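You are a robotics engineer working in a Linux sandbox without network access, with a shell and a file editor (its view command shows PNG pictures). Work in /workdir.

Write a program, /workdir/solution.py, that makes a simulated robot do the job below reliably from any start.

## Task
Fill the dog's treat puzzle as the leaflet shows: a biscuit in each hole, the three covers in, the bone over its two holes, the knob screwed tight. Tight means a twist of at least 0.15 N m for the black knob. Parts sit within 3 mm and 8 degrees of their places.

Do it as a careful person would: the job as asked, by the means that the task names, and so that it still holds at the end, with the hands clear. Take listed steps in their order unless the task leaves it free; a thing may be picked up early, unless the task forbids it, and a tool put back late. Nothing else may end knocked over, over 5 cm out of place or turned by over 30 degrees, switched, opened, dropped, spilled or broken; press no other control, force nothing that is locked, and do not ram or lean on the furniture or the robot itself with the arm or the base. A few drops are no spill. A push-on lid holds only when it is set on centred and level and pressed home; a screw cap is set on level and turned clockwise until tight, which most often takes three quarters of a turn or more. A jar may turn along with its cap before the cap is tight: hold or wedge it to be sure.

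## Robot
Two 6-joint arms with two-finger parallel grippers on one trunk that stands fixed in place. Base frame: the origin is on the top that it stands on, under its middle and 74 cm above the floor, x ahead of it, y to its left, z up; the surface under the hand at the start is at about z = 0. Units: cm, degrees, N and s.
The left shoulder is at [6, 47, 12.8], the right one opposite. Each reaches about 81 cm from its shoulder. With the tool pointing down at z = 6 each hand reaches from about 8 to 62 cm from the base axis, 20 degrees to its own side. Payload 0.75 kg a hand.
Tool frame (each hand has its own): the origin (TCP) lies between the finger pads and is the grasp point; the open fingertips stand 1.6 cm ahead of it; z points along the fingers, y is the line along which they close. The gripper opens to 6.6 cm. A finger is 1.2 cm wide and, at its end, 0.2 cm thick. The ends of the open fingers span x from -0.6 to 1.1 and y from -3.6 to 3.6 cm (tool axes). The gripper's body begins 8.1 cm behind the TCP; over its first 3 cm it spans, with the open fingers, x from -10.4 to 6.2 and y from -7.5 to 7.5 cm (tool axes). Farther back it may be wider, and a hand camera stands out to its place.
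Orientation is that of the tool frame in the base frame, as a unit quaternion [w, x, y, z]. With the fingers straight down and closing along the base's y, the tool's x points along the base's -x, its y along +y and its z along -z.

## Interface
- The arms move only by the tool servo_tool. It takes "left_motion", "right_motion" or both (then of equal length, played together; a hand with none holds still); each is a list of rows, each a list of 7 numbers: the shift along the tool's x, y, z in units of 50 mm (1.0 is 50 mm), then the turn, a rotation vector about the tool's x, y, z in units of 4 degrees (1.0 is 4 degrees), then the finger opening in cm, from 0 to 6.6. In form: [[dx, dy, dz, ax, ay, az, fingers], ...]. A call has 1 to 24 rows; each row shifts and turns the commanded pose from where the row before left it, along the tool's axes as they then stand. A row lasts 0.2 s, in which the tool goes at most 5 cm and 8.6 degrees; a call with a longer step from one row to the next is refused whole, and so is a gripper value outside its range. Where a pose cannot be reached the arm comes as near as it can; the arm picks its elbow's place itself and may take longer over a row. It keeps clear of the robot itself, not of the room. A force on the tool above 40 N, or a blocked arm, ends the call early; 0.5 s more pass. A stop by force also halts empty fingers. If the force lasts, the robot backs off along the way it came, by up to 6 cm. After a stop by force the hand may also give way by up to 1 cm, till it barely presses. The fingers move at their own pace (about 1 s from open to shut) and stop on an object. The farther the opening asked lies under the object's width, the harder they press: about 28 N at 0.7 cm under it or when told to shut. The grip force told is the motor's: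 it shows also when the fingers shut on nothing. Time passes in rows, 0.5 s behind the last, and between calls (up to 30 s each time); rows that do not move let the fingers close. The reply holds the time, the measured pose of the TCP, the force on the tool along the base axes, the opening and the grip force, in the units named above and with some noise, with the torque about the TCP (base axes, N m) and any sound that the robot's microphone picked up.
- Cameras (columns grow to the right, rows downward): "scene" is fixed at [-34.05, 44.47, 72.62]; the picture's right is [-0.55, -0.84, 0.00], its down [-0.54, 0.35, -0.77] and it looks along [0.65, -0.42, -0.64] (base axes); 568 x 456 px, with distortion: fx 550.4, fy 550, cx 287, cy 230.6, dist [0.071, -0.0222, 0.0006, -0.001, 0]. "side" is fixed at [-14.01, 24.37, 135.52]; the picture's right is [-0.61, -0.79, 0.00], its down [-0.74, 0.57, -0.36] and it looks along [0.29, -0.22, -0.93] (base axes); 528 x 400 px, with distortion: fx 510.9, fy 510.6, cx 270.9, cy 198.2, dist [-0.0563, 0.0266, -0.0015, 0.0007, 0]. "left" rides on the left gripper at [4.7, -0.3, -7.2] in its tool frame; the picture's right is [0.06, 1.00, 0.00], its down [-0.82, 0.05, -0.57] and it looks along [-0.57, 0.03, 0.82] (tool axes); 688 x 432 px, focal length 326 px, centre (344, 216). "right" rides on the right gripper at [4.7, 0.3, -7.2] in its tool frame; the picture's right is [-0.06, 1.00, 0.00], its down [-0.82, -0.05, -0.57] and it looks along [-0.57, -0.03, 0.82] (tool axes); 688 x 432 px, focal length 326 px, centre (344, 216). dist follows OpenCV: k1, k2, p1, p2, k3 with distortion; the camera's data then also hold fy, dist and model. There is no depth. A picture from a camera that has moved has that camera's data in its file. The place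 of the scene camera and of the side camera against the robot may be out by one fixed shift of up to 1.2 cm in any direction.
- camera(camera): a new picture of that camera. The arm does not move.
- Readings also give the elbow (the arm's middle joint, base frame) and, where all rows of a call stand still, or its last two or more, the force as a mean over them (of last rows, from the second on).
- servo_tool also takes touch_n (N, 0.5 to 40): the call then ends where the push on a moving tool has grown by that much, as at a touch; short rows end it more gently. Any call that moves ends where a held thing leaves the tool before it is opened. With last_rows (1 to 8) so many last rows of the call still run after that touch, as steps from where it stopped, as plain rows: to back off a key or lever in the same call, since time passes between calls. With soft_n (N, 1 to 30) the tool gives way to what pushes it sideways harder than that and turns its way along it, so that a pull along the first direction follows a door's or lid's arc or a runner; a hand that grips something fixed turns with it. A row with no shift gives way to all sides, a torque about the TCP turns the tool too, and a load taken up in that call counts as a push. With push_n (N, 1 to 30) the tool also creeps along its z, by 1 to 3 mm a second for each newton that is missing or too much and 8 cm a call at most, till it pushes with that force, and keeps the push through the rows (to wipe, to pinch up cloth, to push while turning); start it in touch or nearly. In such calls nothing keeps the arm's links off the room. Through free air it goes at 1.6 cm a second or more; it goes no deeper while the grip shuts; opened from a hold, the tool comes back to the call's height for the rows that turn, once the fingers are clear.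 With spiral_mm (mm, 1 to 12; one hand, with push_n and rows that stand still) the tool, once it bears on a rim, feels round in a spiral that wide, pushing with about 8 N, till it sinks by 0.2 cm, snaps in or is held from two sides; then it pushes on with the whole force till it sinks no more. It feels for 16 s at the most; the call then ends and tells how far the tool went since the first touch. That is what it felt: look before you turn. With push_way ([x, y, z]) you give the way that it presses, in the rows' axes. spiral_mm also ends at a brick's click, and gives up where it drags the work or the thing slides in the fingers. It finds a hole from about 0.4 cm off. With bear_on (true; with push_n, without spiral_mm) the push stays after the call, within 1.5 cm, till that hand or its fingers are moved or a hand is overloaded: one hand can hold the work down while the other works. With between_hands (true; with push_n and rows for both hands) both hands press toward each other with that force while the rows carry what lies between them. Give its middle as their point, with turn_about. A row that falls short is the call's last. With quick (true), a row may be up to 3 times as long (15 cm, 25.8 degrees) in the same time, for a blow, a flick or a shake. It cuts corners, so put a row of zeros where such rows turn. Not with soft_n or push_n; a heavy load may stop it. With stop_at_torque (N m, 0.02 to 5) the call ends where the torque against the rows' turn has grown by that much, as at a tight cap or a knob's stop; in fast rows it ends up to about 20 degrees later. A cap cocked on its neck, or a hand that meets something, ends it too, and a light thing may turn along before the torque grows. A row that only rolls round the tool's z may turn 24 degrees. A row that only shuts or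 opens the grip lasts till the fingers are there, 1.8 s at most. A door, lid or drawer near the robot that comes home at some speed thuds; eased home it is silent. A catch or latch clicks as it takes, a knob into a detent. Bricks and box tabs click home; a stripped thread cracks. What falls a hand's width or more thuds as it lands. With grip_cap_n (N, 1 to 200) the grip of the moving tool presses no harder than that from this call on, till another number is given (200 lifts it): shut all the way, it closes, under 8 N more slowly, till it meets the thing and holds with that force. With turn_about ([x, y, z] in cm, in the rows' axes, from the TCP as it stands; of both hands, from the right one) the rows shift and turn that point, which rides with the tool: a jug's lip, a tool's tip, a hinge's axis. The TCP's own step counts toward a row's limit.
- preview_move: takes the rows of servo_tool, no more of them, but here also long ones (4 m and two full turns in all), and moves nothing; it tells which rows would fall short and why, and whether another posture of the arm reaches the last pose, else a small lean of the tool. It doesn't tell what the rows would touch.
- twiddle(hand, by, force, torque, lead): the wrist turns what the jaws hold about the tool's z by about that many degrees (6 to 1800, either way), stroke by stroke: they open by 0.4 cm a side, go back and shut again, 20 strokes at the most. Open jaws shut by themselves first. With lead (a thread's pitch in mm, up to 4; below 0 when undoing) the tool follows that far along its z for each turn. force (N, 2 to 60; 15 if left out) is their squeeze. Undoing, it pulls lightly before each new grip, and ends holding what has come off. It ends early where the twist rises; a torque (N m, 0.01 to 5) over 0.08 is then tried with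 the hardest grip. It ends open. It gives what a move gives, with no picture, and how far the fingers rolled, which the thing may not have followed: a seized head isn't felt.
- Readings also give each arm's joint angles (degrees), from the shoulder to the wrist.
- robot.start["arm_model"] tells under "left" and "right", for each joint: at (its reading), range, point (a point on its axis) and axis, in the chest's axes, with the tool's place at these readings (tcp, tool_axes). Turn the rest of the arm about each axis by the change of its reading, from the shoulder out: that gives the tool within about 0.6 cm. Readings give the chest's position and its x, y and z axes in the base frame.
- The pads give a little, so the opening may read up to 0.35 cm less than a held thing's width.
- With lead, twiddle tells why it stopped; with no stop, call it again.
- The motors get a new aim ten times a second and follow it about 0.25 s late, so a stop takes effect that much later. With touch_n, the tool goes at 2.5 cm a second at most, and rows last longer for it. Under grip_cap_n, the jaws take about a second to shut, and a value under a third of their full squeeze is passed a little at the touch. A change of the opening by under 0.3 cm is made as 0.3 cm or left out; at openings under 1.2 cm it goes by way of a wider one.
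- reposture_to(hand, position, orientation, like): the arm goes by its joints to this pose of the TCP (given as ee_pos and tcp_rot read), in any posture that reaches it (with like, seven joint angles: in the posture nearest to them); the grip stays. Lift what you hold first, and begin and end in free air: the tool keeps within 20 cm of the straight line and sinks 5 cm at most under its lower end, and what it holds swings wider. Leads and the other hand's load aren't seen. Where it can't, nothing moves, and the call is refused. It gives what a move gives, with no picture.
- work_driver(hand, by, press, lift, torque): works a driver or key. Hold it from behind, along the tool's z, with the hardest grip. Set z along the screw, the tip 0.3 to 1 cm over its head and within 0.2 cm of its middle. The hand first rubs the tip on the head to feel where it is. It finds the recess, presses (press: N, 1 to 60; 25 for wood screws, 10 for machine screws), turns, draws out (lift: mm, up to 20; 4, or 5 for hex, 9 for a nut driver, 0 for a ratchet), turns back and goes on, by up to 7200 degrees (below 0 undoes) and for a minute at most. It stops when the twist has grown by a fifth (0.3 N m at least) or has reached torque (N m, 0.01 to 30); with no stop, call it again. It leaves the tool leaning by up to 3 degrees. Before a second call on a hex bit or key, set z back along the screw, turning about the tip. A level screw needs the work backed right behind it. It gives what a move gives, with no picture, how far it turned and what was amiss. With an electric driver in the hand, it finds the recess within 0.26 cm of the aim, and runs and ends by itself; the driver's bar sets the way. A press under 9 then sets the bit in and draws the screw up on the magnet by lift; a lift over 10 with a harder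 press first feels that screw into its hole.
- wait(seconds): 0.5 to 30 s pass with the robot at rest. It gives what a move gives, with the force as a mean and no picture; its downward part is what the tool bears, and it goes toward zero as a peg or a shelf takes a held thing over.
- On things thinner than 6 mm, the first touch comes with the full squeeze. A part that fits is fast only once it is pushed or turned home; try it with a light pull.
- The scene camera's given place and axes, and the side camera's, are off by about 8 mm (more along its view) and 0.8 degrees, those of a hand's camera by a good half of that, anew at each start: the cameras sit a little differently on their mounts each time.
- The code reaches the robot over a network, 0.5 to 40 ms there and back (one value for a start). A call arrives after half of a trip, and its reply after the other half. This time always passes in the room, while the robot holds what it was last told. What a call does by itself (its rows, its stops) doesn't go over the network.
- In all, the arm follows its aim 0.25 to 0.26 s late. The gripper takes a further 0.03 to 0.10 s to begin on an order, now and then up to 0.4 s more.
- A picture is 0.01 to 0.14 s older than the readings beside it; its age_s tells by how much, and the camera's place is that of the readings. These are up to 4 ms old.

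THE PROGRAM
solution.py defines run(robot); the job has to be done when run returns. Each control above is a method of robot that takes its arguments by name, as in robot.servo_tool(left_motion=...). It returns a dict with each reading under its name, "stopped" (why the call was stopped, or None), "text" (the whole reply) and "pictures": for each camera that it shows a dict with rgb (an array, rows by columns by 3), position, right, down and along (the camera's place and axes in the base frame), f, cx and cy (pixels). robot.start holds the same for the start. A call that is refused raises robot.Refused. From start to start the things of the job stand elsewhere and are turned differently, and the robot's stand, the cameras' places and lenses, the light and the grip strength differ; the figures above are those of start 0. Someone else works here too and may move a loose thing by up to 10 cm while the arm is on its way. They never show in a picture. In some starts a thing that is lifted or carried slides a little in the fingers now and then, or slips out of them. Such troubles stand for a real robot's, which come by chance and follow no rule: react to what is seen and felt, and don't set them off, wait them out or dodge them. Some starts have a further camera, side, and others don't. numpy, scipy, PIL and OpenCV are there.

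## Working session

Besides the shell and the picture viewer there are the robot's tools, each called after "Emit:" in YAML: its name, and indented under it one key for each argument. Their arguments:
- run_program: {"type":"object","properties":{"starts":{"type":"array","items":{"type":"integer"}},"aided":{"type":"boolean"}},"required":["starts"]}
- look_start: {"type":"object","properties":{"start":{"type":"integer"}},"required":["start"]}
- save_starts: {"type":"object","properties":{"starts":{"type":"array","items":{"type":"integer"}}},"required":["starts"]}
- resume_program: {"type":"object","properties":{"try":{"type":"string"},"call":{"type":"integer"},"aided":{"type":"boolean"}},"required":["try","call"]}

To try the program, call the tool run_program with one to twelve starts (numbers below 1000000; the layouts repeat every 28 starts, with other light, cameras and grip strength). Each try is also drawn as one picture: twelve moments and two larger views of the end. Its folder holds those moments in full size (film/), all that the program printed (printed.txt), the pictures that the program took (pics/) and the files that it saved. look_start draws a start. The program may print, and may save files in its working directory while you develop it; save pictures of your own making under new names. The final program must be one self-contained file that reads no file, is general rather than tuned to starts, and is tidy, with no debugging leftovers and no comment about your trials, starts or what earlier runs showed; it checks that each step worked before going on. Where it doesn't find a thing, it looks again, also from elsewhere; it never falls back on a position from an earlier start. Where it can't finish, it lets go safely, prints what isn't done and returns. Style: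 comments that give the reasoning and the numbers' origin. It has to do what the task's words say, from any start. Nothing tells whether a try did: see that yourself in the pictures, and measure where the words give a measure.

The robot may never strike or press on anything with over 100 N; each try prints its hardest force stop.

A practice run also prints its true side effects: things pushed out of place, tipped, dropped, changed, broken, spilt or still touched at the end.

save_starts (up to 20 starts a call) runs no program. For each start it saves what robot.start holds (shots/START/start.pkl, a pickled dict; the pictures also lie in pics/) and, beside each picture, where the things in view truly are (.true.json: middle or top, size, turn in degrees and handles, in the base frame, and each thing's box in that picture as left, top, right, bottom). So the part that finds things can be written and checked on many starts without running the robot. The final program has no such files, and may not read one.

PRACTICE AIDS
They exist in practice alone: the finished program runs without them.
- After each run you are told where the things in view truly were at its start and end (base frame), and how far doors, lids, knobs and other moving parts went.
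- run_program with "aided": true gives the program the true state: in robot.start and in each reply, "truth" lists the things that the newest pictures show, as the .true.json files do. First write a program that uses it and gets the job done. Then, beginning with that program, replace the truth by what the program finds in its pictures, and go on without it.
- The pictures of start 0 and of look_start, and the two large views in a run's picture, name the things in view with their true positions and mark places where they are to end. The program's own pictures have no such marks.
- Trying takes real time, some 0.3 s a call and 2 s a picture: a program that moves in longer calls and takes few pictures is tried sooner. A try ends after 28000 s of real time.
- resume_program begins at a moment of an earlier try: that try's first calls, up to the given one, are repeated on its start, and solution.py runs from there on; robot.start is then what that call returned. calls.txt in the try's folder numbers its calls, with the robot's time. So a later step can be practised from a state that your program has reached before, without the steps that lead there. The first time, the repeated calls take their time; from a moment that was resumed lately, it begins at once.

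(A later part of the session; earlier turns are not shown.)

```bash
cd /workdir/dev/src; cat 60_scene.py 70_plan.py
```

```text
# ---------------------------------------------------------------------------
# What is known of the table: where things lie, and what the hands must keep clear of.
# ---------------------------------------------------------------------------


class Thing:
    def __init__(self, kind, placed):
        self.kind, self.pose = kind, placed


class Seat:
    """A part's place in the board's frame. rim: the height at which it first meets the board."""

    def __init__(self, kind, centre, height, rim, name):
        self.kind, self.local, self.rim, self.name = kind, upright(*centre, height), rim, name
        self.filled = False


def leaflet_steps():
    """The seats in the order of the leaflet."""
    seats = [Seat(BISCUIT, centre, -HOLE_DEPTH, -RECESS_DEPTH, f"biscuit under the {kind.name}")
             for kind, (centre, _) in RECESSES.items()]
    seats += [Seat(BISCUIT, centre, -HOLE_DEPTH, 0, "biscuit under the bone") for centre in PLAIN_HOLES]
    seats += [Seat(kind, centre, -RECESS_DEPTH, 0, kind.name) for kind, (centre, _) in RECESSES.items()]
    return seats + [Seat(BONE, STUD, 0, STUD_HEIGHT, "bone"), Seat(KNOB, STUD, BONE.height, STUD_HEIGHT, "knob")]


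def rod(start, end, radius):
    """A round bar between two points, as a shape and its pose."""
    start, end = np.array(start, float), np.array(end, float)
    along = unit(end - start)
    across = unit(np.cross(along, (0.02, 1, 0.03)))
    shape = Shape().solid(None, circle(radius / np.cos(np.pi / 8), count=8), [(0, 0), (0, norm(end - start))], 0)
    return shape, pose(np.c_[across, np.cross(along, across), along], start)


# The robot's trunk, which leans back, and the arms' feet.
ROBOT_PARTS = [rod((0, 0, 0), (0, 0, 4.5), 6.0), rod((0, 0, 0), (0, 0, 9), 4.5), rod((0, 0, 8), (-18, 0, 48), 3.0)]
for shoulder in SHOULDER.values():
    ROBOT_PARTS += [rod(shoulder * (1, 1, 0), shoulder * (1, 1, 0.15), 11.0),
                    rod(shoulder * (1, 1, 0), shoulder * (1, 1, 1.4), 6.0)]

# Walls stand close beyond the table top. It is sure to cover the first area, which ends with the
# arms' feet, and is taken to go on towards the second only as far as it has been seen to.
SURE_AREA = np.array([[-6.0, -55.0], [70.0, 55.0]])
WIDEST_AREA = np.array([[-14.0, -80.0], [80.0, 80.0]])


def ground_grid(area, cell):
    return np.stack(np.meshgrid(*(np.arange(*ends, cell) for ends in area.T), indexing="ij"), -1)


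def fit_spread(kind, shift, lean, turn):
    return [shift, shift, 0.3, lean, lean, turn if kind.period else 0.1]


def locate(view, kind, near, radius, any_yaw=False):
    """Fits an upright part within radius of a pose; None if it is not there."""
    turns = np.arange(0, kind.period, 10) - kind.period / 2 if any_yaw and kind.period else [0]
    fits = []
    for start in match_poses(view, kind.shape, [near @ upright(0, 0, 0, turn) for turn in turns], radius)[:3]:
        ray = start[:3, 3] - view.camera[:3, 3]
        start = moved(start, ray * (near[2, 3] - start[2, 3]) / ray[2])
        fits.append(fit_shape(view, kind.shape, start, fit_spread(kind, 1.0, 1.0, 10)))
    best = max(fits, key=lambda fit: fit.count, default=None)
    if best is None or best.score < 0.55 or abs(best.pose[2, 3] - near[2, 3]) > 0.7:
        return None
    showing = len(kind.shape.seen_from(carry(inv(best.pose), view.camera[:3, 3]))["point"])
    return best if best.count > 0.35 * showing else None


class Scene:
    def __init__(self, arms):
        self.arms = arms
        self.board = self.leaflet = None
        self.doubt = 4.0  # how far the hands may be off, as long as they are not calibrated
        self.seats = leaflet_steps()
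        self.loose = []
        self.area = SURE_AREA.copy()
        spots = ground_grid(SURE_AREA + ((-2, -10), (0, 10)), 2.0).reshape(-1, 2)
        reach = np.min([norm(spots - shoulder[:2], axis=1) for shoulder in SHOULDER.values()], 0)
        self.spots = at_height(spots[(reach > 11) & (reach < 68) & (norm(spots, axis=1) > 6)], 0.8)
        self.unseen = np.ones(len(self.spots), bool)

    def seated(self):
        return [Thing(seat.kind, self.board @ seat.local) for seat in self.seats if seat.filled]

    def tall_things(self, arm, with_other_arm=True):
        """All that stands higher than the parts, as (shape, pose), without this arm."""
        things = list(ROBOT_PARTS)
        if self.leaflet is not None:
            things.append((LEAFLET, self.leaflet @ LEAFLET_UPRIGHT))
        for other in self.arms:
            if with_other_arm and other is not arm:
                elbow, wrist, tool = arm_chain(other.side, other.q + other.offsets)
                things += [rod(SHOULDER[other.side], elbow, 5.0), rod(elbow, wrist, 5.0),
                           rod(*carry(tool, [(0, 0, 2), (0, 0, -24)]), 6.0),
                           rod(*carry(tool, [(-2, 0, -7), (-2, 0, -14)]), 9.0)]
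        return things

    def obstacles(self, arm, but=None, near_margin=0.1, with_other_arm=True):
        bodies = [(shape, placed, 1.0 + self.doubt) for shape, placed in self.tall_things(arm, with_other_arm)]
        if self.board is not None:
            bodies.append((BOARD, self.board, near_margin + self.doubt))
            bodies += [(thing.kind.shape, thing.pose, near_margin)
                       for thing in self.loose + self.seated() if thing is not but]
        return Obstacles(bodies, self.area)

    def clear_view(self, view, arm):
        """The view without what might be mistaken for a part: the leaflet's drawings, the robot."""
        return view.hiding([corners for shape, placed in self.tall_things(arm) for corners in shape.corners_at(placed)])

    def board_view(self, view):
        """The view without the parts that cover marks of the board."""
        screens = []
        for thing in self.seated():
            shrink = np.diag([0.8, 0.8, 1, 1]) if thing.kind in RECESSES else np.eye(4)
            if thing.kind not in (BISCUIT, BONE):
                screens += thing.kind.shape.corners_at(thing.pose @ shrink)
        return view.hiding(screens)

    def track_board(self, view):
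        """Refits the board, which may have been slid. False if the view does not pin it down."""
        shape = BOARD
        for seat in self.seats:
            if seat.kind is BONE and seat.filled:
                shape = shape.joined(BONE.shape, seat.local)
        expected = upright(*self.board[:2, 3], BOARD_TOP, yaw_of(self.board))
        fit = fit_shape(self.board_view(view), shape, expected, [0.5, 0.5, 0.12, 0.3, 0.3, 1.5], reaches=(10, 6, 4, 2, 2))
        if fit.score < 0.7:
            fit = find_board(view, [2, 2, 0.15, 0.3, 0.3, 5])
            if fit is None:
                return False
        level = np.ix_([0, 1, 5], [0, 1, 5])
        if (np.sqrt(np.diag(inv(fit.information[level] + 1e-6 * np.eye(3)))) > (0.06, 0.06, 0.5)).any():
            return False
        self.board = fit.pose
        return True

    def survey(self, view, arm):
        """Enters the parts that a view shows on the table, and ticks off the area seen."""
        view = self.clear_view(view, arm).hiding(BOARD.corners_at(self.board))
        pixels = view.project(self.spots)[:, None] + circle(12, count=6)
        close = norm(self.spots - view.camera[:3, 3], axis=1) < 55
        self.unseen &= ~((pick_pixels(view.free, pixels).min(1) > 0.99) & close)
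        self._widen_area(view)
        for kind in KINDS:
            for near in self._blobs(view, kind):
                fit = locate(view, kind, near, 0.5 + 0.4 * kind.radius, any_yaw=True)
                if fit is not None:
                    self.enter(kind, fit.pose)
                    if kind is not BISCUIT:  # a cover's handle might pass for a biscuit, the bone's hole for the knob
                        view = view.hiding(kind.shape.corners_at(fit.pose), 0)

    def _widen_area(self, view):
        grid = ground_grid(WIDEST_AREA, 1.0)
        ground = np.dstack([grid, np.zeros(grid.shape[:2])])
        green = pick_pixels(view.maps["table"] * view.free, view.project(ground)) > 0.95
        green &= norm(ground - view.camera[:3, 3], axis=2) < 2.5 * view.camera[2, 3]  # not at a grazing angle
        green = cv2.morphologyEx(green.astype(np.uint8), cv2.MORPH_OPEN, np.ones((7, 7))) > 0
        known = np.vstack([self.area, grid[green]])
        self.area = np.array([known.min(0), known.max(0)])

    def _blobs(self, view, kind):
        """Poses at the patches of the part's colour that are about its size."""
        mask = ((view.maps[kind.colour] > 0.5) & (view.free > 0)).astype(np.uint8)
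        _, _, stats, middles = cv2.connectedComponentsWithStats(cv2.morphologyEx(mask, cv2.MORPH_OPEN, np.ones((3, 3))))
        for area, place in zip(stats[1:, cv2.CC_STAT_AREA], view.on_plane(middles[1:], 0.8)):
            local = carry(inv(view.camera), place)
            size = area * (local[2] / view.focal) ** 2
            footprint = cv2.contourArea(cv2.convexHull(kind.shape.corners()[:, :2].astype(np.float32)))
            inside = (place[:2] > self.area[0] - 2).all() and (place[:2] < self.area[1] + 2).all()
            if inside and norm(local) < 60 and 0.15 < size / footprint < 4:
                yield upright(*place[:2])

    def enter(self, kind, placed):
        """Notes a part. There is one of each kind, but for the biscuits."""
        same = [thing for thing in self.loose
                if thing.kind is kind and (kind is not BISCUIT or apart(thing.pose, placed) < 2.0)]
        yaw = yaw_of(placed)
        if not same:
            self.loose.append(Thing(kind, upright(*placed[:3, 3], yaw)))
            return
        before = yaw_of(same[0].pose)
        same[0].pose = upright(*placed[:3, 3], before + wrap(yaw - before, kind.period) if kind.period else before)

    def find_leaflet(self, views):
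        """Tries poses of the sheet: it should be pale inside, with table just below its lower edge."""
        across = np.linspace(-20, 20, 11)
        inside = carry(SHEET_IN_LEAFLET, [(x, y, 0) for x in (-14.3, -8, 0) for y in across])
        outside = np.array([(-1.0, y, 0) for y in across] + [(x, y, 0) for x in (0, 2) for y in (-22.5, 22.5)] * 2)
        places = at_height(np.stack(np.meshgrid(np.arange(30, 70, 1.0), np.arange(-40, 41, 2.0)), -1).reshape(-1, 2), 0)
        best = (0.0, None)
        for yaw in range(-40, 41, 4):
            total = np.zeros(len(places))
            for view in views:
                for points, sign in ((inside, 0.5), (outside, -1)):
                    pixels = view.project(places[:, None] + points @ rot_z(yaw).T)
                    table = pick_pixels(view.maps["table"] * view.free, pixels)
                    pale = pick_pixels(view.maps["white"] * view.free, pixels) if sign > 0 else 0
                    total += (sign * (pale - table)).sum(1)
            best = max(best, (total.max(), upright(*places[np.argmax(total)], yaw)), key=lambda pair: pair[0])
        if best[0] > 10:
            self.leaflet = best[1]


class Obstacles:
    """Convex solids, each grown by its margin, the table, and the walls round the area."""

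    def __init__(self, bodies, area):
        self.area, self.planes, boxes = area, [], []
        for shape, placed, margin in bodies:
            self.planes += shape.planes_at(placed, margin)
            boxes += [(corners.min(0) - margin - 2, corners.max(0) + margin + 2) for corners in shape.corners_at(placed)]
        self.low, self.high = np.array(boxes).transpose(1, 0, 2)

    def room(self, points):
        """The least distance of the points from any solid, counted up to 2 cm."""
        near = ((points[:, None] > self.low) & (points[:, None] < self.high)).all(2)
        # The walls stand ahead and to the right, 2 to 3 cm beyond the table's edges.
        least = min(2.0, self.area[1, 0] + 1 - points[:, 0].max(), points[:, 1].min() - self.area[0, 1] + 1)
        for number in np.flatnonzero(near.any(0)):
            normals, limits = self.planes[number]
            least = min(least, (points[near[:, number]] @ normals.T - limits).max(1).min())
        return least
# ---------------------------------------------------------------------------
# Choosing grips and ways.
# ---------------------------------------------------------------------------

CARRY_HEIGHT = 8.0  # of fingertips and load: above the board with its covers, stud and knob
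SIDE_ROOM = 0.8  # between each open finger and the part
ELBOW_CORNERS = np.array([[-2, 4.5, 32], [-2, -4.5, 32]])  # they stand out behind when the arm draws in
TILTS = (0, 8, 16, 24, 32)


def hand_points(gap, load=None):
    return np.vstack(both_fingers(FINGER_HULL, gap) + [GRIPPER_BODY] + ([] if load is None else [load]))


def hand_room(arm, tool, points, obstacles):
    """Room round the hand and the arm at a pose; minus infinity where it is out of reach."""
    q = arm.joints_for(tool)
    if q is None:
        return -np.inf
    elbow, wrist, _ = arm_chain(arm.side, q + arm.offsets)
    forearm = np.linspace(wrist, elbow, 5)[1:-1, None] + at_height(circle(3.5, count=4), -3.0)
    housing = SHOULDER[arm.side] + ELBOW_CORNERS @ (rot_z(q[0]) @ rot_y(q[1])).T
    points = np.vstack([carry(tool, points), forearm.reshape(-1, 3), housing])
    return min(obstacles.room(points), points[:, 2].min())


def grip_pose(kind, yaw, tilt):
    """The hand in the part's frame. A tilted fingertip hangs lower, so it is raised by that."""
    hand = hand_pose((0, 0, 0), yaw, tilt)
    height = kind.tips + 0.4 + 0.4 * abs(np.sin(np.radians(tilt)))
    return moved(hand, height * UP - hand[:3, :3] @ PAD)


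def hover(arm, tool, rise, along_fingers=False):
    """The pose raised, and drawn towards the shoulder as far as that takes to reach it."""
    raised = moved(tool, rise * (tool[:3, 2] / tool[2, 2] if along_fingers else UP))
    inward = unit((SHOULDER[arm.side] - tool[:3, 3]) * (1, 1, 0))
    options = (moved(raised, distance * inward) for distance in np.arange(0, 12, 0.5))
    return next((option for option in options if arm.joints_for(option) is not None), raised)


def strain(arm, tool, rise, points, obstacles):
    """How awkward it is to come down by rise to this pose: infinite if it cannot be done."""
    top = arm.joints_for(moved(tool, rise * UP))
    if top is None:
        return np.inf
    room = hand_room(arm, tool, points, obstacles)
    if room > 0:
        room = min(room, hand_room(arm, moved(tool, rise * UP), points, obstacles))
    if room <= 0:
        return np.inf
    return (max(0, 45 - top[2]) / 12) ** 2 + (top[5] / 110) ** 2 + (top[3] / 40) ** 2 + 4 * max(0, 0.6 - room)


class Move:
    """One arm's way to take a part and set it down: its grip, and the part's turn at the goal."""

    def __init__(self, cost=np.inf, arm=None, grip=None, turn=0.0):
        self.cost, self.arm, self.grip, self.turn = cost, arm, grip, turn


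def plan_move(scene, thing, source, goal, rise, tilts=TILTS):
    """The easiest move. The part stays level, so the hand's tilt is the same at both ends."""
    kind, best = thing.kind, Move()
    points = hand_points(kind.width + 2 * SIDE_ROOM)
    yaws = (0, 180) if kind is BONE else range(0, 360, 10)  # the bone is gripped across its bar
    for arm in scene.arms:
        if max(norm(end[:2, 3] - SHOULDER[arm.side][:2]) for end in (source, goal)) > 72:
            continue
        obstacles = scene.obstacles(arm, but=thing, with_other_arm=False)
        for tilt in sorted([*tilts, *(-tilt for tilt in tilts[1:])], key=abs):
            base = (tilt / 11) ** 2 * (1 if tilt > 0 else 1.5)
            if base > best.cost:
                continue

            @functools.cache
            def setting(yaw):
                tool = goal @ grip_pose(kind, yaw, tilt)
                return strain(arm, moved(tool, rise[0] * UP), rise[1] - rise[0], points, obstacles)

            for yaw in yaws:
                grip = grip_pose(kind, yaw, tilt)
                taking = base + strain(arm, source @ grip, 1.5, points, obstacles)
                if taking < best.cost:
                    turn = min(kind.likenesses(), key=lambda turn: setting((yaw + turn) % 360))
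                    cost = taking + setting((yaw + turn) % 360)
                    if cost < best.cost:
                        best = Move(cost, arm, grip, turn)
    return best


def knob_grip(yaw, tilt):
    """As grip_pose, but with the knob on the wrist's axis: an upright hand then only has to roll."""
    return grip_pose(KNOB, yaw, tilt) @ pose(place=(PAD[0] * max(0, 1 - tilt / 16), 0, 0))


def plan_stroke(arm, knob, obstacles):
    """The longest clockwise stroke about the knob: its length, the hand's first yaw and its tilt."""
    points, best = hand_points(KNOB.width + 2 * SIDE_ROOM), (0, 0, 0)
    for tilt in TILTS:
        first = None
        for yaw in heading(arm.side, knob[:3, 3]) + np.arange(160, -161, -8):
            tool = moved(knob_grip(yaw, tilt), knob[:3, 3])
            if hand_room(arm, tool, points, obstacles) < 0.1 or arm.joints_for(moved(tool, 0.6 * UP)) is None:
                first = None
                continue
            first = yaw if first is None else first
            if first - yaw > best[0] + 8:
                best = (first - yaw, first, tilt)
    return best


def polar(side, tool):
    """A pose as seen from the shoulder: bearing, distance, height, and yaw, tilt and roll."""
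    bearing = heading(side, tool[:3, 3])
    angles = Rotation.from_matrix(rot_z(-bearing) @ tool[:3, :3] @ rot_y(180)).as_euler("ZYX", degrees=True)
    return np.array([bearing, norm(tool[:2, 3] - SHOULDER[side][:2]), tool[2, 3], *angles])


def from_polar(side, values):
    bearing, distance, height, yaw, pitch, roll = values
    place = SHOULDER[side] * (1, 1, 0) + rot_z(bearing) @ (distance, 0, height)
    return pose(rot_z(bearing + yaw) @ rot_y(pitch) @ rot_x(roll) @ rot_y(180), place)


def plan_way(arm, goal, points, obstacles):
    """Legs of poses to the goal: up, round the shoulder and down, as low and direct as is clear."""
    ends = polar(arm.side, arm.tool), polar(arm.side, goal)
    needed = min(0.0, hand_room(arm, arm.tool, points, obstacles) - 0.3, hand_room(arm, goal, points, obstacles) - 0.3)
    hanging = max(end[2, 3] - carry(end, points)[:, 2].min() for end in (arm.tool, goal))
    detours = itertools.product((0, 4, 9, 16), ((0, 75), (0, 58), (30, 58), (0, 52), (36, 52), (0, 45), (36, 38), (0, 30)), (1, 0))
    for lift, span, keep_tilt in sorted(detours, key=lambda way: way[0] - 0.2 * np.ptp(way[1]) - 3 * way[2]):
        vias = [np.array([end[0], np.clip(end[1], *span), max(end[2], CARRY_HEIGHT + hanging + lift), *end[3:]])
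                for end in ends]
        if not keep_tilt:
            vias[0][3] = vias[1][3] = 0
        corners, legs = [ends[0], *vias, ends[1]], []
        for first, second in zip(corners, corners[1:]):
            change = abs(second - first) / (3.0 / np.radians(max(first[1], second[1])), 3.0, 3.0, 6.0, 6.0, 6.0)
            count = int(np.ceil(max(norm(change[:3]), norm(change[3:]) + abs(second - first)[0] / 8)))
            if change.max() > 0.02:
                legs.append([from_polar(arm.side, values) for values in np.linspace(first, second, count + 1)[1:]])
        if all(hand_room(arm, tool, points, obstacles) > max(needed, -9) for leg in legs for tool in leg):
            return legs
    raise Setback(f"the {arm.side} arm has no clear way")


def viewpoint(arm, target, distance, obstacles, turn=0.0, tilt=0.0):
    """A clear pose from which the target shows above the fingers, or else between them."""
    points = hand_points(OPEN)
    bearing = heading(arm.side, target)
    for back in range(0, 30, 3):
        for extra_turn, extra_tilt in ((0, 0), (0, 10), (-35, 0), (35, 0), (0, 20), (-70, 0), (70, 0)):
            hand = hand_pose((0, 0, 0), bearing + turn + extra_turn, tilt + extra_tilt)
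            # 16 degrees off the fingers' line, as the camera has it, is the middle of the free rows.
            sight = arm.mount[:3, 3] + (distance + 7.2) * np.array([-np.tan(np.radians(16)), 0, 1])
            tool = moved(hand, target - hand[:3, :3] @ sight - back * rot_z(bearing)[:, 0])
            q = arm.joints_for(tool)
            if q is not None and q[2] > 35 and hand_room(arm, tool, points, obstacles) > 1.0:
                return tool
    return None
```

```bash
cd /workdir/dev/src; cat 80_job.py
```

```text
# ---------------------------------------------------------------------------
# The job.
# ---------------------------------------------------------------------------

# Views of the board for calibration: distance, turn and tilt of the hand.
CALIBRATION_VIEWS = ((24, 0, 0), (22, 50, 18), (22, -50, 18), (17, -20, -12), (15, 70, 0), (13, 0, 22), (12, -65, 0))

TIGHT = 0.15  # N m


class Job:
    def __init__(self, robot):
        self.robot = robot
        self.arms = [Arm(robot, side) for side in SHOULDER]
        self.scene = Scene(self.arms)
        self.holder = self.held = self.hold = None  # an arm, the part in its hand, and its pose in the tool frame

    # ----- getting about -----

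    def load(self):
        return None if self.held is None else carry(self.hold, self.held.kind.shape.corners()[::3])

    def go(self, arm, goal, rest=0):
        points = hand_points(max(arm.opening, arm.gap), self.load() if arm is self.holder else None)
        legs = plan_way(arm, goal, points, self.scene.obstacles(arm, but=self.held, near_margin=0.8))
        for leg in legs:
            arm.follow(leg, rest if leg is legs[-1] else 0)

    def park(self, arm):
        """Out of the other arm's way, over the hand's own end of the table."""
        goal = hand_pose(SHOULDER[arm.side] * (1, 0.94, 0) + (32, 0, 18), 0)
        if apart(arm.tool, goal) > 4:
            self.go(arm, goal)

    def travel(self, arm, goal, rest=1):
        for other in self.arms:
            if other is not arm:
                self.park(other)
        self.go(arm, goal, rest)

    def look_at(self, arm, target, distance, turn=0.0, tilt=0.0):
        """A picture of the target, or None if the arm has no place to take it from."""
        tool = viewpoint(arm, target, distance, self.scene.obstacles(arm, with_other_arm=False), turn, tilt)
        if tool is None:
            return None
        if self.held is None:
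            arm.opening = OPEN
        self.travel(arm, tool, rest=2)
        return arm.look()

    def nearest_arm(self, place):
        return min(self.arms, key=lambda arm: norm(place[:2] - SHOULDER[arm.side][:2]))

    # ----- getting to know the arms and the table -----

    def calibrate(self):
        scene, calibration, shots = self.scene, Calibration(self.arms), []
        for arm in self.arms:
            self.park(arm)
        for arm in self.arms:
            # First a look across the table from well back, for the leaflet and the board.
            sign = np.sign(SHOULDER[arm.side][1])
            outlooks = [hand_pose((26, 20 * sign, 26), yaw * sign, tilt) for yaw, tilt in ((-30, 22), (-65, 5), (0, 10))]
            for outlook in outlooks:
                self.travel(arm, outlook, rest=2)
                shots.append(arm.look())
                calibration.add_fingers(shots[-1])
                view = shots[-1].view()
                if scene.leaflet is None:
                    scene.find_leaflet([view])
                fit = find_board(view, [3, 3, 2, 5, 5, 5])
                if fit is not None:
                    calibration.add_board(shots[-1], view, fit)
                    scene.board = upright(*fit.pose[:2, 3], BOARD_TOP, yaw_of(fit.pose))
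                if scene.board is not None and scene.leaflet is not None:
                    break
            if scene.board is None:
                raise Setback("the board is nowhere to be seen")
            for distance, turn, tilt in CALIBRATION_VIEWS:
                shot = self.look_at(arm, scene.board[:3, 3], distance, turn, tilt)
                if shot is None:
                    continue
                shots.append(shot)
                view = shot.view()
                fit = find_board(view, [3, 3, 2, 5, 5, 5])
                if fit is not None:
                    calibration.add_board(shot, view, fit)
                    scene.board = calibration.solve()
            arm.fingers(2.5)
            calibration.add_fingers(arm.look())
            arm.opening = OPEN
        scene.board = calibration.solve()
        scene.doubt = 0.0
        views = [shot.view() for shot in shots]
        scene.find_leaflet(views)
        for shot, view in zip(shots, views):
            scene.survey(view, shot.arm)

    def search(self, kind, near):
        """Looks over the table, from the spots nearest to near outwards, until a part shows."""
        scene = self.scene
        for turn in (0, 60, -60):
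            while scene.unseen.any():
                if any(thing.kind is kind for thing in scene.loose):
                    return
                spots = scene.spots[scene.unseen]
                first = spots[np.argmin(norm(spots[:, :2] - near[:2], axis=1))]
                target = spots[norm(spots - first, axis=1) < 16].mean(0)
                arm = self.nearest_arm(target)
                scene.unseen &= norm(scene.spots - first, axis=1) > 5
                shot = self.look_at(arm, target, 26, turn)
                if shot is not None:
                    view = shot.view()
                    scene.track_board(view)
                    scene.survey(view, arm)
            scene.unseen[:] = True
        raise Setback(f"no {kind.name} is to be seen")

    def see_board(self, arm):
        """Finds the board again after it was not where it was expected."""
        for distance, turn in ((22, 0), (30, 45), (30, -45)):
            shot = self.look_at(arm, self.scene.board[:3, 3], distance, turn)
            if shot is not None and self.scene.track_board(self.without_load(shot)):
                return
        raise Setback("the board is nowhere to be seen")

    # ----- taking a part -----

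    def sight(self, arm, thing, radius):
        """Measures a part's place afresh. Raises a setback if it has gone or been moved."""
        view = arm.look().view()
        before = thing.pose
        fit = locate(view, thing.kind, before, radius, any_yaw=radius > 1)
        if fit is None:
            self.scene.loose.remove(thing)
            self.scene.unseen |= norm(self.scene.spots - before[:3, 3], axis=1) < 16
        if fit is None or radius > 1:
            self.scene.survey(view, arm)
        if fit is None:
            raise Setback(f"the {thing.kind.name} is not where it was")
        self.scene.enter(thing.kind, fit.pose)

    def take(self, arm, thing, grip):
        kind = thing.kind
        arm.opening = OPEN
        self.travel(arm, hover(arm, thing.pose @ grip, CARRY_HEIGHT + 1 - kind.tips, along_fingers=True))
        self.sight(arm, thing, 2.0)
        arm.opening = kind.width + 2 * SIDE_ROOM
        if strain(arm, thing.pose @ grip, 1.5, hand_points(arm.opening), self.scene.obstacles(arm, but=thing)) == np.inf:
            raise Setback(f"there is no room to grip the {kind.name} this way")
        arm.straight(hover(arm, thing.pose @ grip, kind.height - kind.tips + 1.5, along_fingers=True), rest=1)
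        self.sight(arm, thing, 0.8)
        pads = carry(thing.pose @ grip, PAD)
        arm.settle(pads + 0.5 * UP, 0.15, 0.3, PAD, tries=2)
        if not arm.settle(pads, 0.08, 0.1, PAD) and norm(pads - carry(arm.tool, PAD)) > 0.25:
            raise Setback(f"the fingers did not get round the {kind.name}")
        arm.fingers(0, kind.squeeze)
        self.holder, self.held, self.hold = arm, thing, inv(arm.tool) @ thing.pose
        self.scene.loose.remove(thing)
        self.check_grip(arm)
        arm.shift_to(arm.tool[:3, 3] + 1.2 * UP)
        arm.straight(hover(arm, arm.tool, CARRY_HEIGHT - 0.7 - thing.pose[2, 3]))
        self.check_grip(arm)

    def gripping(self, arm):
        """The pads give by up to 0.35 cm."""
        return -0.55 < arm.gap - self.held.kind.width < 0.25

    def check_grip(self, arm):
        if not self.gripping(arm):
            raise Setback(f"the {self.held.kind.name} is not in the fingers")

    # ----- setting it down -----

    def without_load(self, shot):
        view = shot.view()
        return view if self.held is None else view.hiding(self.held.kind.shape.corners_at(shot.tool() @ self.hold), 6)

    def measure_hold(self, shot):
        """Finds how the part now sits in the fingers: it may slide and pivot between the pads."""
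        kind, tool, view = self.held.kind, shot.tool(), shot.view()
        expected = tool @ self.hold
        pivots = [tool @ pose(rot_y(angle), PAD - rot_y(angle) @ PAD) @ self.hold for angle in (0, -12, 12)]
        spread = [0.5, 0.08, 0.5, 1.5, 6, 6 if kind.period else 1.5]
        fits = [fit_shape(view, kind.shape, expected, spread, start, axes=tool[:3, :3])
                for start in [expected] + match_poses(view, kind.shape, pivots, 0.8)]
        best = max(fits, key=lambda fit: fit.count + 3 * (fit is fits[0]))
        if best.score < 0.5:
            raise Setback(f"the {kind.name} cannot be made out in the fingers")
        self.hold = inv(tool) @ best.pose

    def line_up(self, arm, seat, turn):
        """Brings the part to just over its seat, with the board and the part measured in one picture."""
        scene = self.scene

        def wanted(height):
            return scene.board @ upright(*seat.local[:2, 3], height, turn)

        for _ in range(4):
            goal = wanted(0)
            self.travel(arm, hover(arm, goal @ inv(self.hold), CARRY_HEIGHT + 0.5 - BOARD_TOP), rest=2)
            shot = arm.look()
            self.check_grip(arm)
            self.measure_hold(shot)
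            if not scene.track_board(self.without_load(shot)):
                self.see_board(arm)
            elif apart(goal, wanted(0)) < 1.0:
                break
        else:
            raise Setback("the board keeps moving")
        height = max(seat.rim, 0) + 0.7
        arm.straight(wanted(height + 0.6) @ inv(self.hold))
        for _ in range(5):
            arm.settle(wanted(height)[:3, 3], 0.1, 0.2, self.hold[:3, 3], tries=3)
            shot = arm.look()
            self.check_grip(arm)
            self.measure_hold(shot)
            scene.track_board(self.without_load(shot))
            miss = step_between(wanted(height), shot.tool() @ self.hold)
            if norm(miss[3:5]) < 1.5 and (abs(miss[5]) < 1.0 or not seat.kind.period):
                if norm(miss[:2]) < 0.25:
                    return wanted
            else:
                arm.straight(wanted(height + 0.4) @ inv(self.hold))
        raise Setback(f"the {seat.kind.name} could not be lined up")

    def lower(self, arm, wanted, stages):
        """Down by stages (height, allowed miss sideways, tries). False if the part meets something."""
        point = self.hold[:3, 3]
        for height, sideways, tries in stages:
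            arm.settle(wanted(height)[:3, 3], sideways, 0.1, point, tries)
            if carry(arm.tool, point)[2] - wanted(height)[2, 3] > 0.3:
                return False
        return True

    def way_in(self, seat):
        """The stages by which the held part goes into its seat: exact at each rim, free after it."""
        if seat.kind is BISCUIT:  # as deep as the fingertips can follow; it drops the last centimetre
            tips = carry(inv(self.hold), np.vstack(both_fingers(FINGER_HULL, BISCUIT.width)))[:, 2].min()
            return [(seat.rim + 0.2, 0.1, 6), (seat.rim - tips + 0.15, 0.2, 3)]
        over = (seat.rim + 0.2, 0.06, 8)
        if seat.kind is BONE:  # the stud widens into a sleeve 1.5 cm over the board
            return [over, (seat.rim - 0.5, 0.2, 2), (1.7, 0.06, 4), (0.9, 0.3, 3), (0.05, 0.3, 3)]
        return [over, ((THREAD_START if seat.kind is KNOB else seat.local[2, 3]) + 0.05, 0.25, 3)]

    def let_go(self, arm, room=0.5):
        width = self.held.kind.width
        self.holder = self.held = self.hold = None
        arm.fingers(width + 2 * room)

    def withdraw(self, arm):
        """Straight up off a part, and on to where it shows above the open fingers."""
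        arm.shift_to(arm.tool[:3, 3] + 2.5 * UP)
        arm.opening = OPEN
        arm.straight(hover(arm, arm.tool, 2.5, along_fingers=True), rest=2)

    def put_in(self, arm, seat, turn):
        for _ in range(3):
            wanted = self.line_up(arm, seat, turn)
            if self.lower(arm, wanted, self.way_in(seat)):
                break
            arm.settle(wanted(max(seat.rim, 0) + 1.0)[:3, 3], 0.5, 0.4, self.hold[:3, 3], tries=3)
        else:
            raise Setback(f"the {seat.name} does not go in")
        if seat.kind is KNOB:  # a quarter turn starts the thread
            self.stroke(arm, arm.tool @ self.hold, 100, stop_at_torque=TIGHT)
        self.let_go(arm, 0.25 if seat.kind is BISCUIT else 0.5)
        self.withdraw(arm)
        seat.filled = True
        seat.filled = self.check_seat(arm.look().view(), seat)
        if not seat.filled:
            raise Setback(f"the {seat.name} does not sit right")

    def check_seat(self, view, seat):
        """True if the part sits in its seat. Its seat's pose then takes on the measured turn."""
        kind, scene = seat.kind, self.scene
        scene.track_board(view)
        sunk = seat.local[2, 3] < 0
        shape = kind.shape.above(1.2 if kind is BISCUIT else 0.7) if sunk else kind.shape
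        expected = scene.board @ (upright(*STUD, THREAD_START) if kind is KNOB else seat.local)
        fit = fit_shape(view, shape, expected, [0.3, 0.3, 0.5, 6, 6, 5 if kind.period else 0.1])
        miss = step_between(expected, fit.pose)
        self.last = Fit(inv(expected) @ fit.pose, fit.score, fit.count)
        if fit.score < 0.5 or norm(miss[:2]) > 0.5 or miss[2] > 0.35 or norm(miss[3:5]) > (12 if kind is BISCUIT else 5):
            return False
        if kind is BONE:
            seat.local = seat.local @ upright(0, 0, 0, miss[5])
        return True

    # ----- the knob -----

    def stroke(self, arm, knob, angle, step=7.5, **options):
        """Turns the hand clockwise about the knob's axis, following the thread. False at a torque stop."""
        about = upright(*knob[:3, 3])
        hand = inv(about) @ arm.tool
        turns = np.linspace(0, angle, int(np.ceil(abs(angle) / step)) + 1)[1:]
        tools = [about @ upright(0, 0, -PITCH * turn / 360, -turn) @ hand for turn in turns]
        tools = list(itertools.takewhile(lambda tool: arm.joints_for(tool) is not None, tools))
        return not tools or arm.follow(tools, free=False, **options)

    def grip_knob(self, arm, knob):
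        """Winds the open hand back and grips. Returns the knob as seen, and the stroke's length."""
        length, yaw, tilt = plan_stroke(arm, knob, self.scene.obstacles(arm))
        if length < 30:
            raise Setback("there is no room to turn the knob")
        now = polar(arm.side, arm.tool)[3] + heading(arm.side, knob[:3, 3])
        arm.shift_to(arm.tool[:3, 3] + 0.3 * UP)
        arm.follow([moved(knob_grip(turned, tilt), knob[:3, 3] + 0.4 * UP)
                    for turned in np.linspace(now, yaw, int(abs(yaw - now) / 7.5) + 2)], rest=1)
        fit = locate(arm.look().view(), KNOB, knob, 0.4)
        if fit is None:
            raise Setback("the knob is not where it was")
        knob = upright(*fit.pose[:3, 3])
        arm.settle(carry(knob @ knob_grip(yaw, tilt), PAD), 0.1, 0.15, PAD, tries=6)
        arm.fingers(0, KNOB.squeeze)
        if arm.gap < KNOB.width - 0.55:
            raise Setback("the knob is not in the fingers")
        return knob, length

    def twist(self, arm, knob, angle):
        """Turns on slowly in short steps and returns the mean torque that the wrist reads."""
        torques = []
        for _ in range(6):
            self.stroke(arm, knob, angle / 6, step=2.5)
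            torques.append(arm.torque[2])
        return np.mean(torques[1:])

    def tighten(self):
        scene = self.scene
        knob = scene.board @ upright(*STUD, THREAD_START)
        strokes = {arm: plan_stroke(arm, knob, scene.obstacles(arm, with_other_arm=False)) for arm in self.arms}
        arm = max(self.arms, key=lambda arm: strokes[arm][0] - 4 * strokes[arm][2] - apart(arm.tool, knob))
        _, yaw, tilt = strokes[arm]
        arm.opening = KNOB.width + 2 * SIDE_ROOM
        self.travel(arm, hover(arm, moved(knob_grip(yaw, tilt), knob[:3, 3]), 3.5, along_fingers=True), rest=2)
        fit = locate(arm.look().view(), KNOB, knob, 1.0)
        if fit is None:
            raise Setback("the knob is not where it was")
        knob = upright(*fit.pose[:3, 3])
        arm.straight(moved(knob_grip(yaw, tilt), knob[:3, 3] + 0.5 * UP), length=1.0)
        for _ in range(40):
            knob, length = self.grip_knob(arm, knob)
            if self.stroke(arm, knob, length, stop_at_torque=TIGHT):
                knob = moved(knob, -PITCH * length / 360 * UP)
                arm.fingers(KNOB.width + 2 * SIDE_ROOM)
                continue
            break
        arm.fingers(KNOB.width + 2 * SIDE_ROOM)
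        knob, length = self.grip_knob(arm, knob)
        print('twist', self.twist(arm, knob, 45), knob[2, 3] - BOARD_TOP)
        arm.fingers(KNOB.width + 2 * SIDE_ROOM)
        print('idle', self.twist(arm, knob, 30))
        self.withdraw(arm)

    def put_down(self, arm, spot):
        thing = self.held
        self.travel(arm, hover(arm, spot @ inv(self.hold), CARRY_HEIGHT + 0.5), rest=2)
        self.check_grip(arm)
        self.measure_hold(arm.look())
        arm.straight(moved(spot, 1.5 * UP) @ inv(self.hold))
        self.lower(arm, lambda height: moved(spot, height * UP), [(0.5, 0.3, 2), (0.0, 0.3, 3)])
        self.let_go(arm)
        self.scene.enter(thing.kind, spot)
        self.withdraw(arm)

    # ----- the steps -----

    def free_spots(self, thing, goal):
        """Clear places on the table for handing a part over, those best reached first."""
        scene, kind = self.scene, thing.kind
        obstacles = scene.obstacles(None, but=thing, near_margin=1.0, with_other_arm=False)
        reach = np.max([norm(scene.spots[:, :2] - SHOULDER[self.nearest_arm(end[:3, 3]).side][:2], axis=1)
                        for end in (thing.pose, goal)], 0)
        outline = kind.shape.corners()[::2]
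        taken = []
        for number in np.argsort(np.maximum(reach, 45) + 0.05 * norm(scene.spots - goal[:3, 3], axis=1) + 5 * scene.unseen):
            place = scene.spots[number]
            inset = min((place[:2] - scene.area[0]).min(), (scene.area[1] - place[:2]).min())
            if reach[number] > 68 or inset < 2 + kind.radius or any(norm(place - old) < 5 for old in taken):
                continue
            spots = [upright(*place[:2], 0, yaw) for yaw in (range(0, 180, 30) if kind is BONE else [0])]
            spots = [spot for spot in spots if obstacles.room(carry(spot, outline)) > 0]
            taken += [place] * bool(spots)
            yield from spots

    def plan(self, seat):
        """The part to fetch and the move; with a spot if it has to be handed over there first."""
        scene, kind = self.scene, seat.kind
        goal = scene.board @ seat.local
        # The fingertips go a little way into the recesses, which have room for them.
        lowest = 0.2 - kind.tips - seat.local[2, 3] if kind is BISCUIT else 0.0
        rise = (lowest, max(seat.rim, 0) + 1.3 - seat.local[2, 3])
        things = [thing for thing in scene.loose if thing.kind is kind]
        thing, move = min(((thing, plan_move(scene, thing, thing.pose, goal, rise)) for thing in things),
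                          key=lambda pair: pair[1].cost)
        best = (move.cost, thing, move, None)
        if move.cost > 8:
            thing = min(things, key=lambda thing: apart(thing.pose, goal))
            for spot in itertools.islice(self.free_spots(thing, goal), 24):
                second = plan_move(scene, thing, spot, goal, rise)
                if second.cost + 5 < best[0]:
                    first = plan_move(scene, thing, thing.pose, spot, (0, 1.5))
                    best = min(best, (first.cost + second.cost + 5, thing, first, spot), key=lambda option: option[0])
                if best[0] < 9:
                    break
        if best[0] == np.inf:
            raise Setback(f"no arm can bring the {kind.name} to its place")
        return best[1:]

    def fill(self, seat):
        while not seat.filled:
            self.search(seat.kind, self.scene.board[:3, 3])
            thing, move, spot = self.plan(seat)
            self.take(move.arm, thing, move.grip)
            if spot is None:
                self.put_in(move.arm, seat, move.turn)
            else:
                self.put_down(move.arm, spot @ upright(0, 0, 0, move.turn))

    def set_aside(self, arm):
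        """Puts the held part on the table, to take it afresh."""
        thing = self.held
        thing.pose = arm.tool @ self.hold
        obstacles = self.scene.obstacles(arm, with_other_arm=False)
        points = hand_points(thing.kind.width + 2 * SIDE_ROOM)
        for spot in self.free_spots(thing, thing.pose):
            turn = min(thing.kind.likenesses(),
                       key=lambda turn: strain(arm, spot @ upright(0, 0, 0, turn) @ inv(self.hold), 1.5, points, obstacles))
            spot = spot @ upright(0, 0, 0, turn)
            if strain(arm, spot @ inv(self.hold), 1.5, points, obstacles) < 6:
                return self.put_down(arm, spot)
        raise Setback(f"there is no place to put the {thing.kind.name} down")

    def recover(self):
        """After a setback: frees the hands, and notes where a lost part has to be looked for."""
        scene, arm = self.scene, self.holder
        if arm is not None:
            arm.play([], 4)
            if self.gripping(arm):
                self.set_aside(arm)
            else:
                scene.unseen |= norm(scene.spots[:, :2] - arm.tool[:2, 3], axis=1) < 25
                self.lost_at = arm.tool[:3, 3]
                self.let_go(arm)
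                arm.look()
                for distance, turn in ((22, 0), (14, 60)):
                    self.look_at(arm, self.lost_at * (1, 1, 0.2), distance, turn)
                raise SystemExit("lost")

    def run(self):
        self.calibrate()
        for seat in self.scene.seats:
            for _ in range(5):
                try:
                    self.recover()
                    self.fill(seat)
                    break
                except Setback as setback:
                    if "sit right" in str(setback):
                        raise
        self.tighten()
        for arm in self.arms:
            self.park(arm)


def run(robot):
    Job(robot).run()
```

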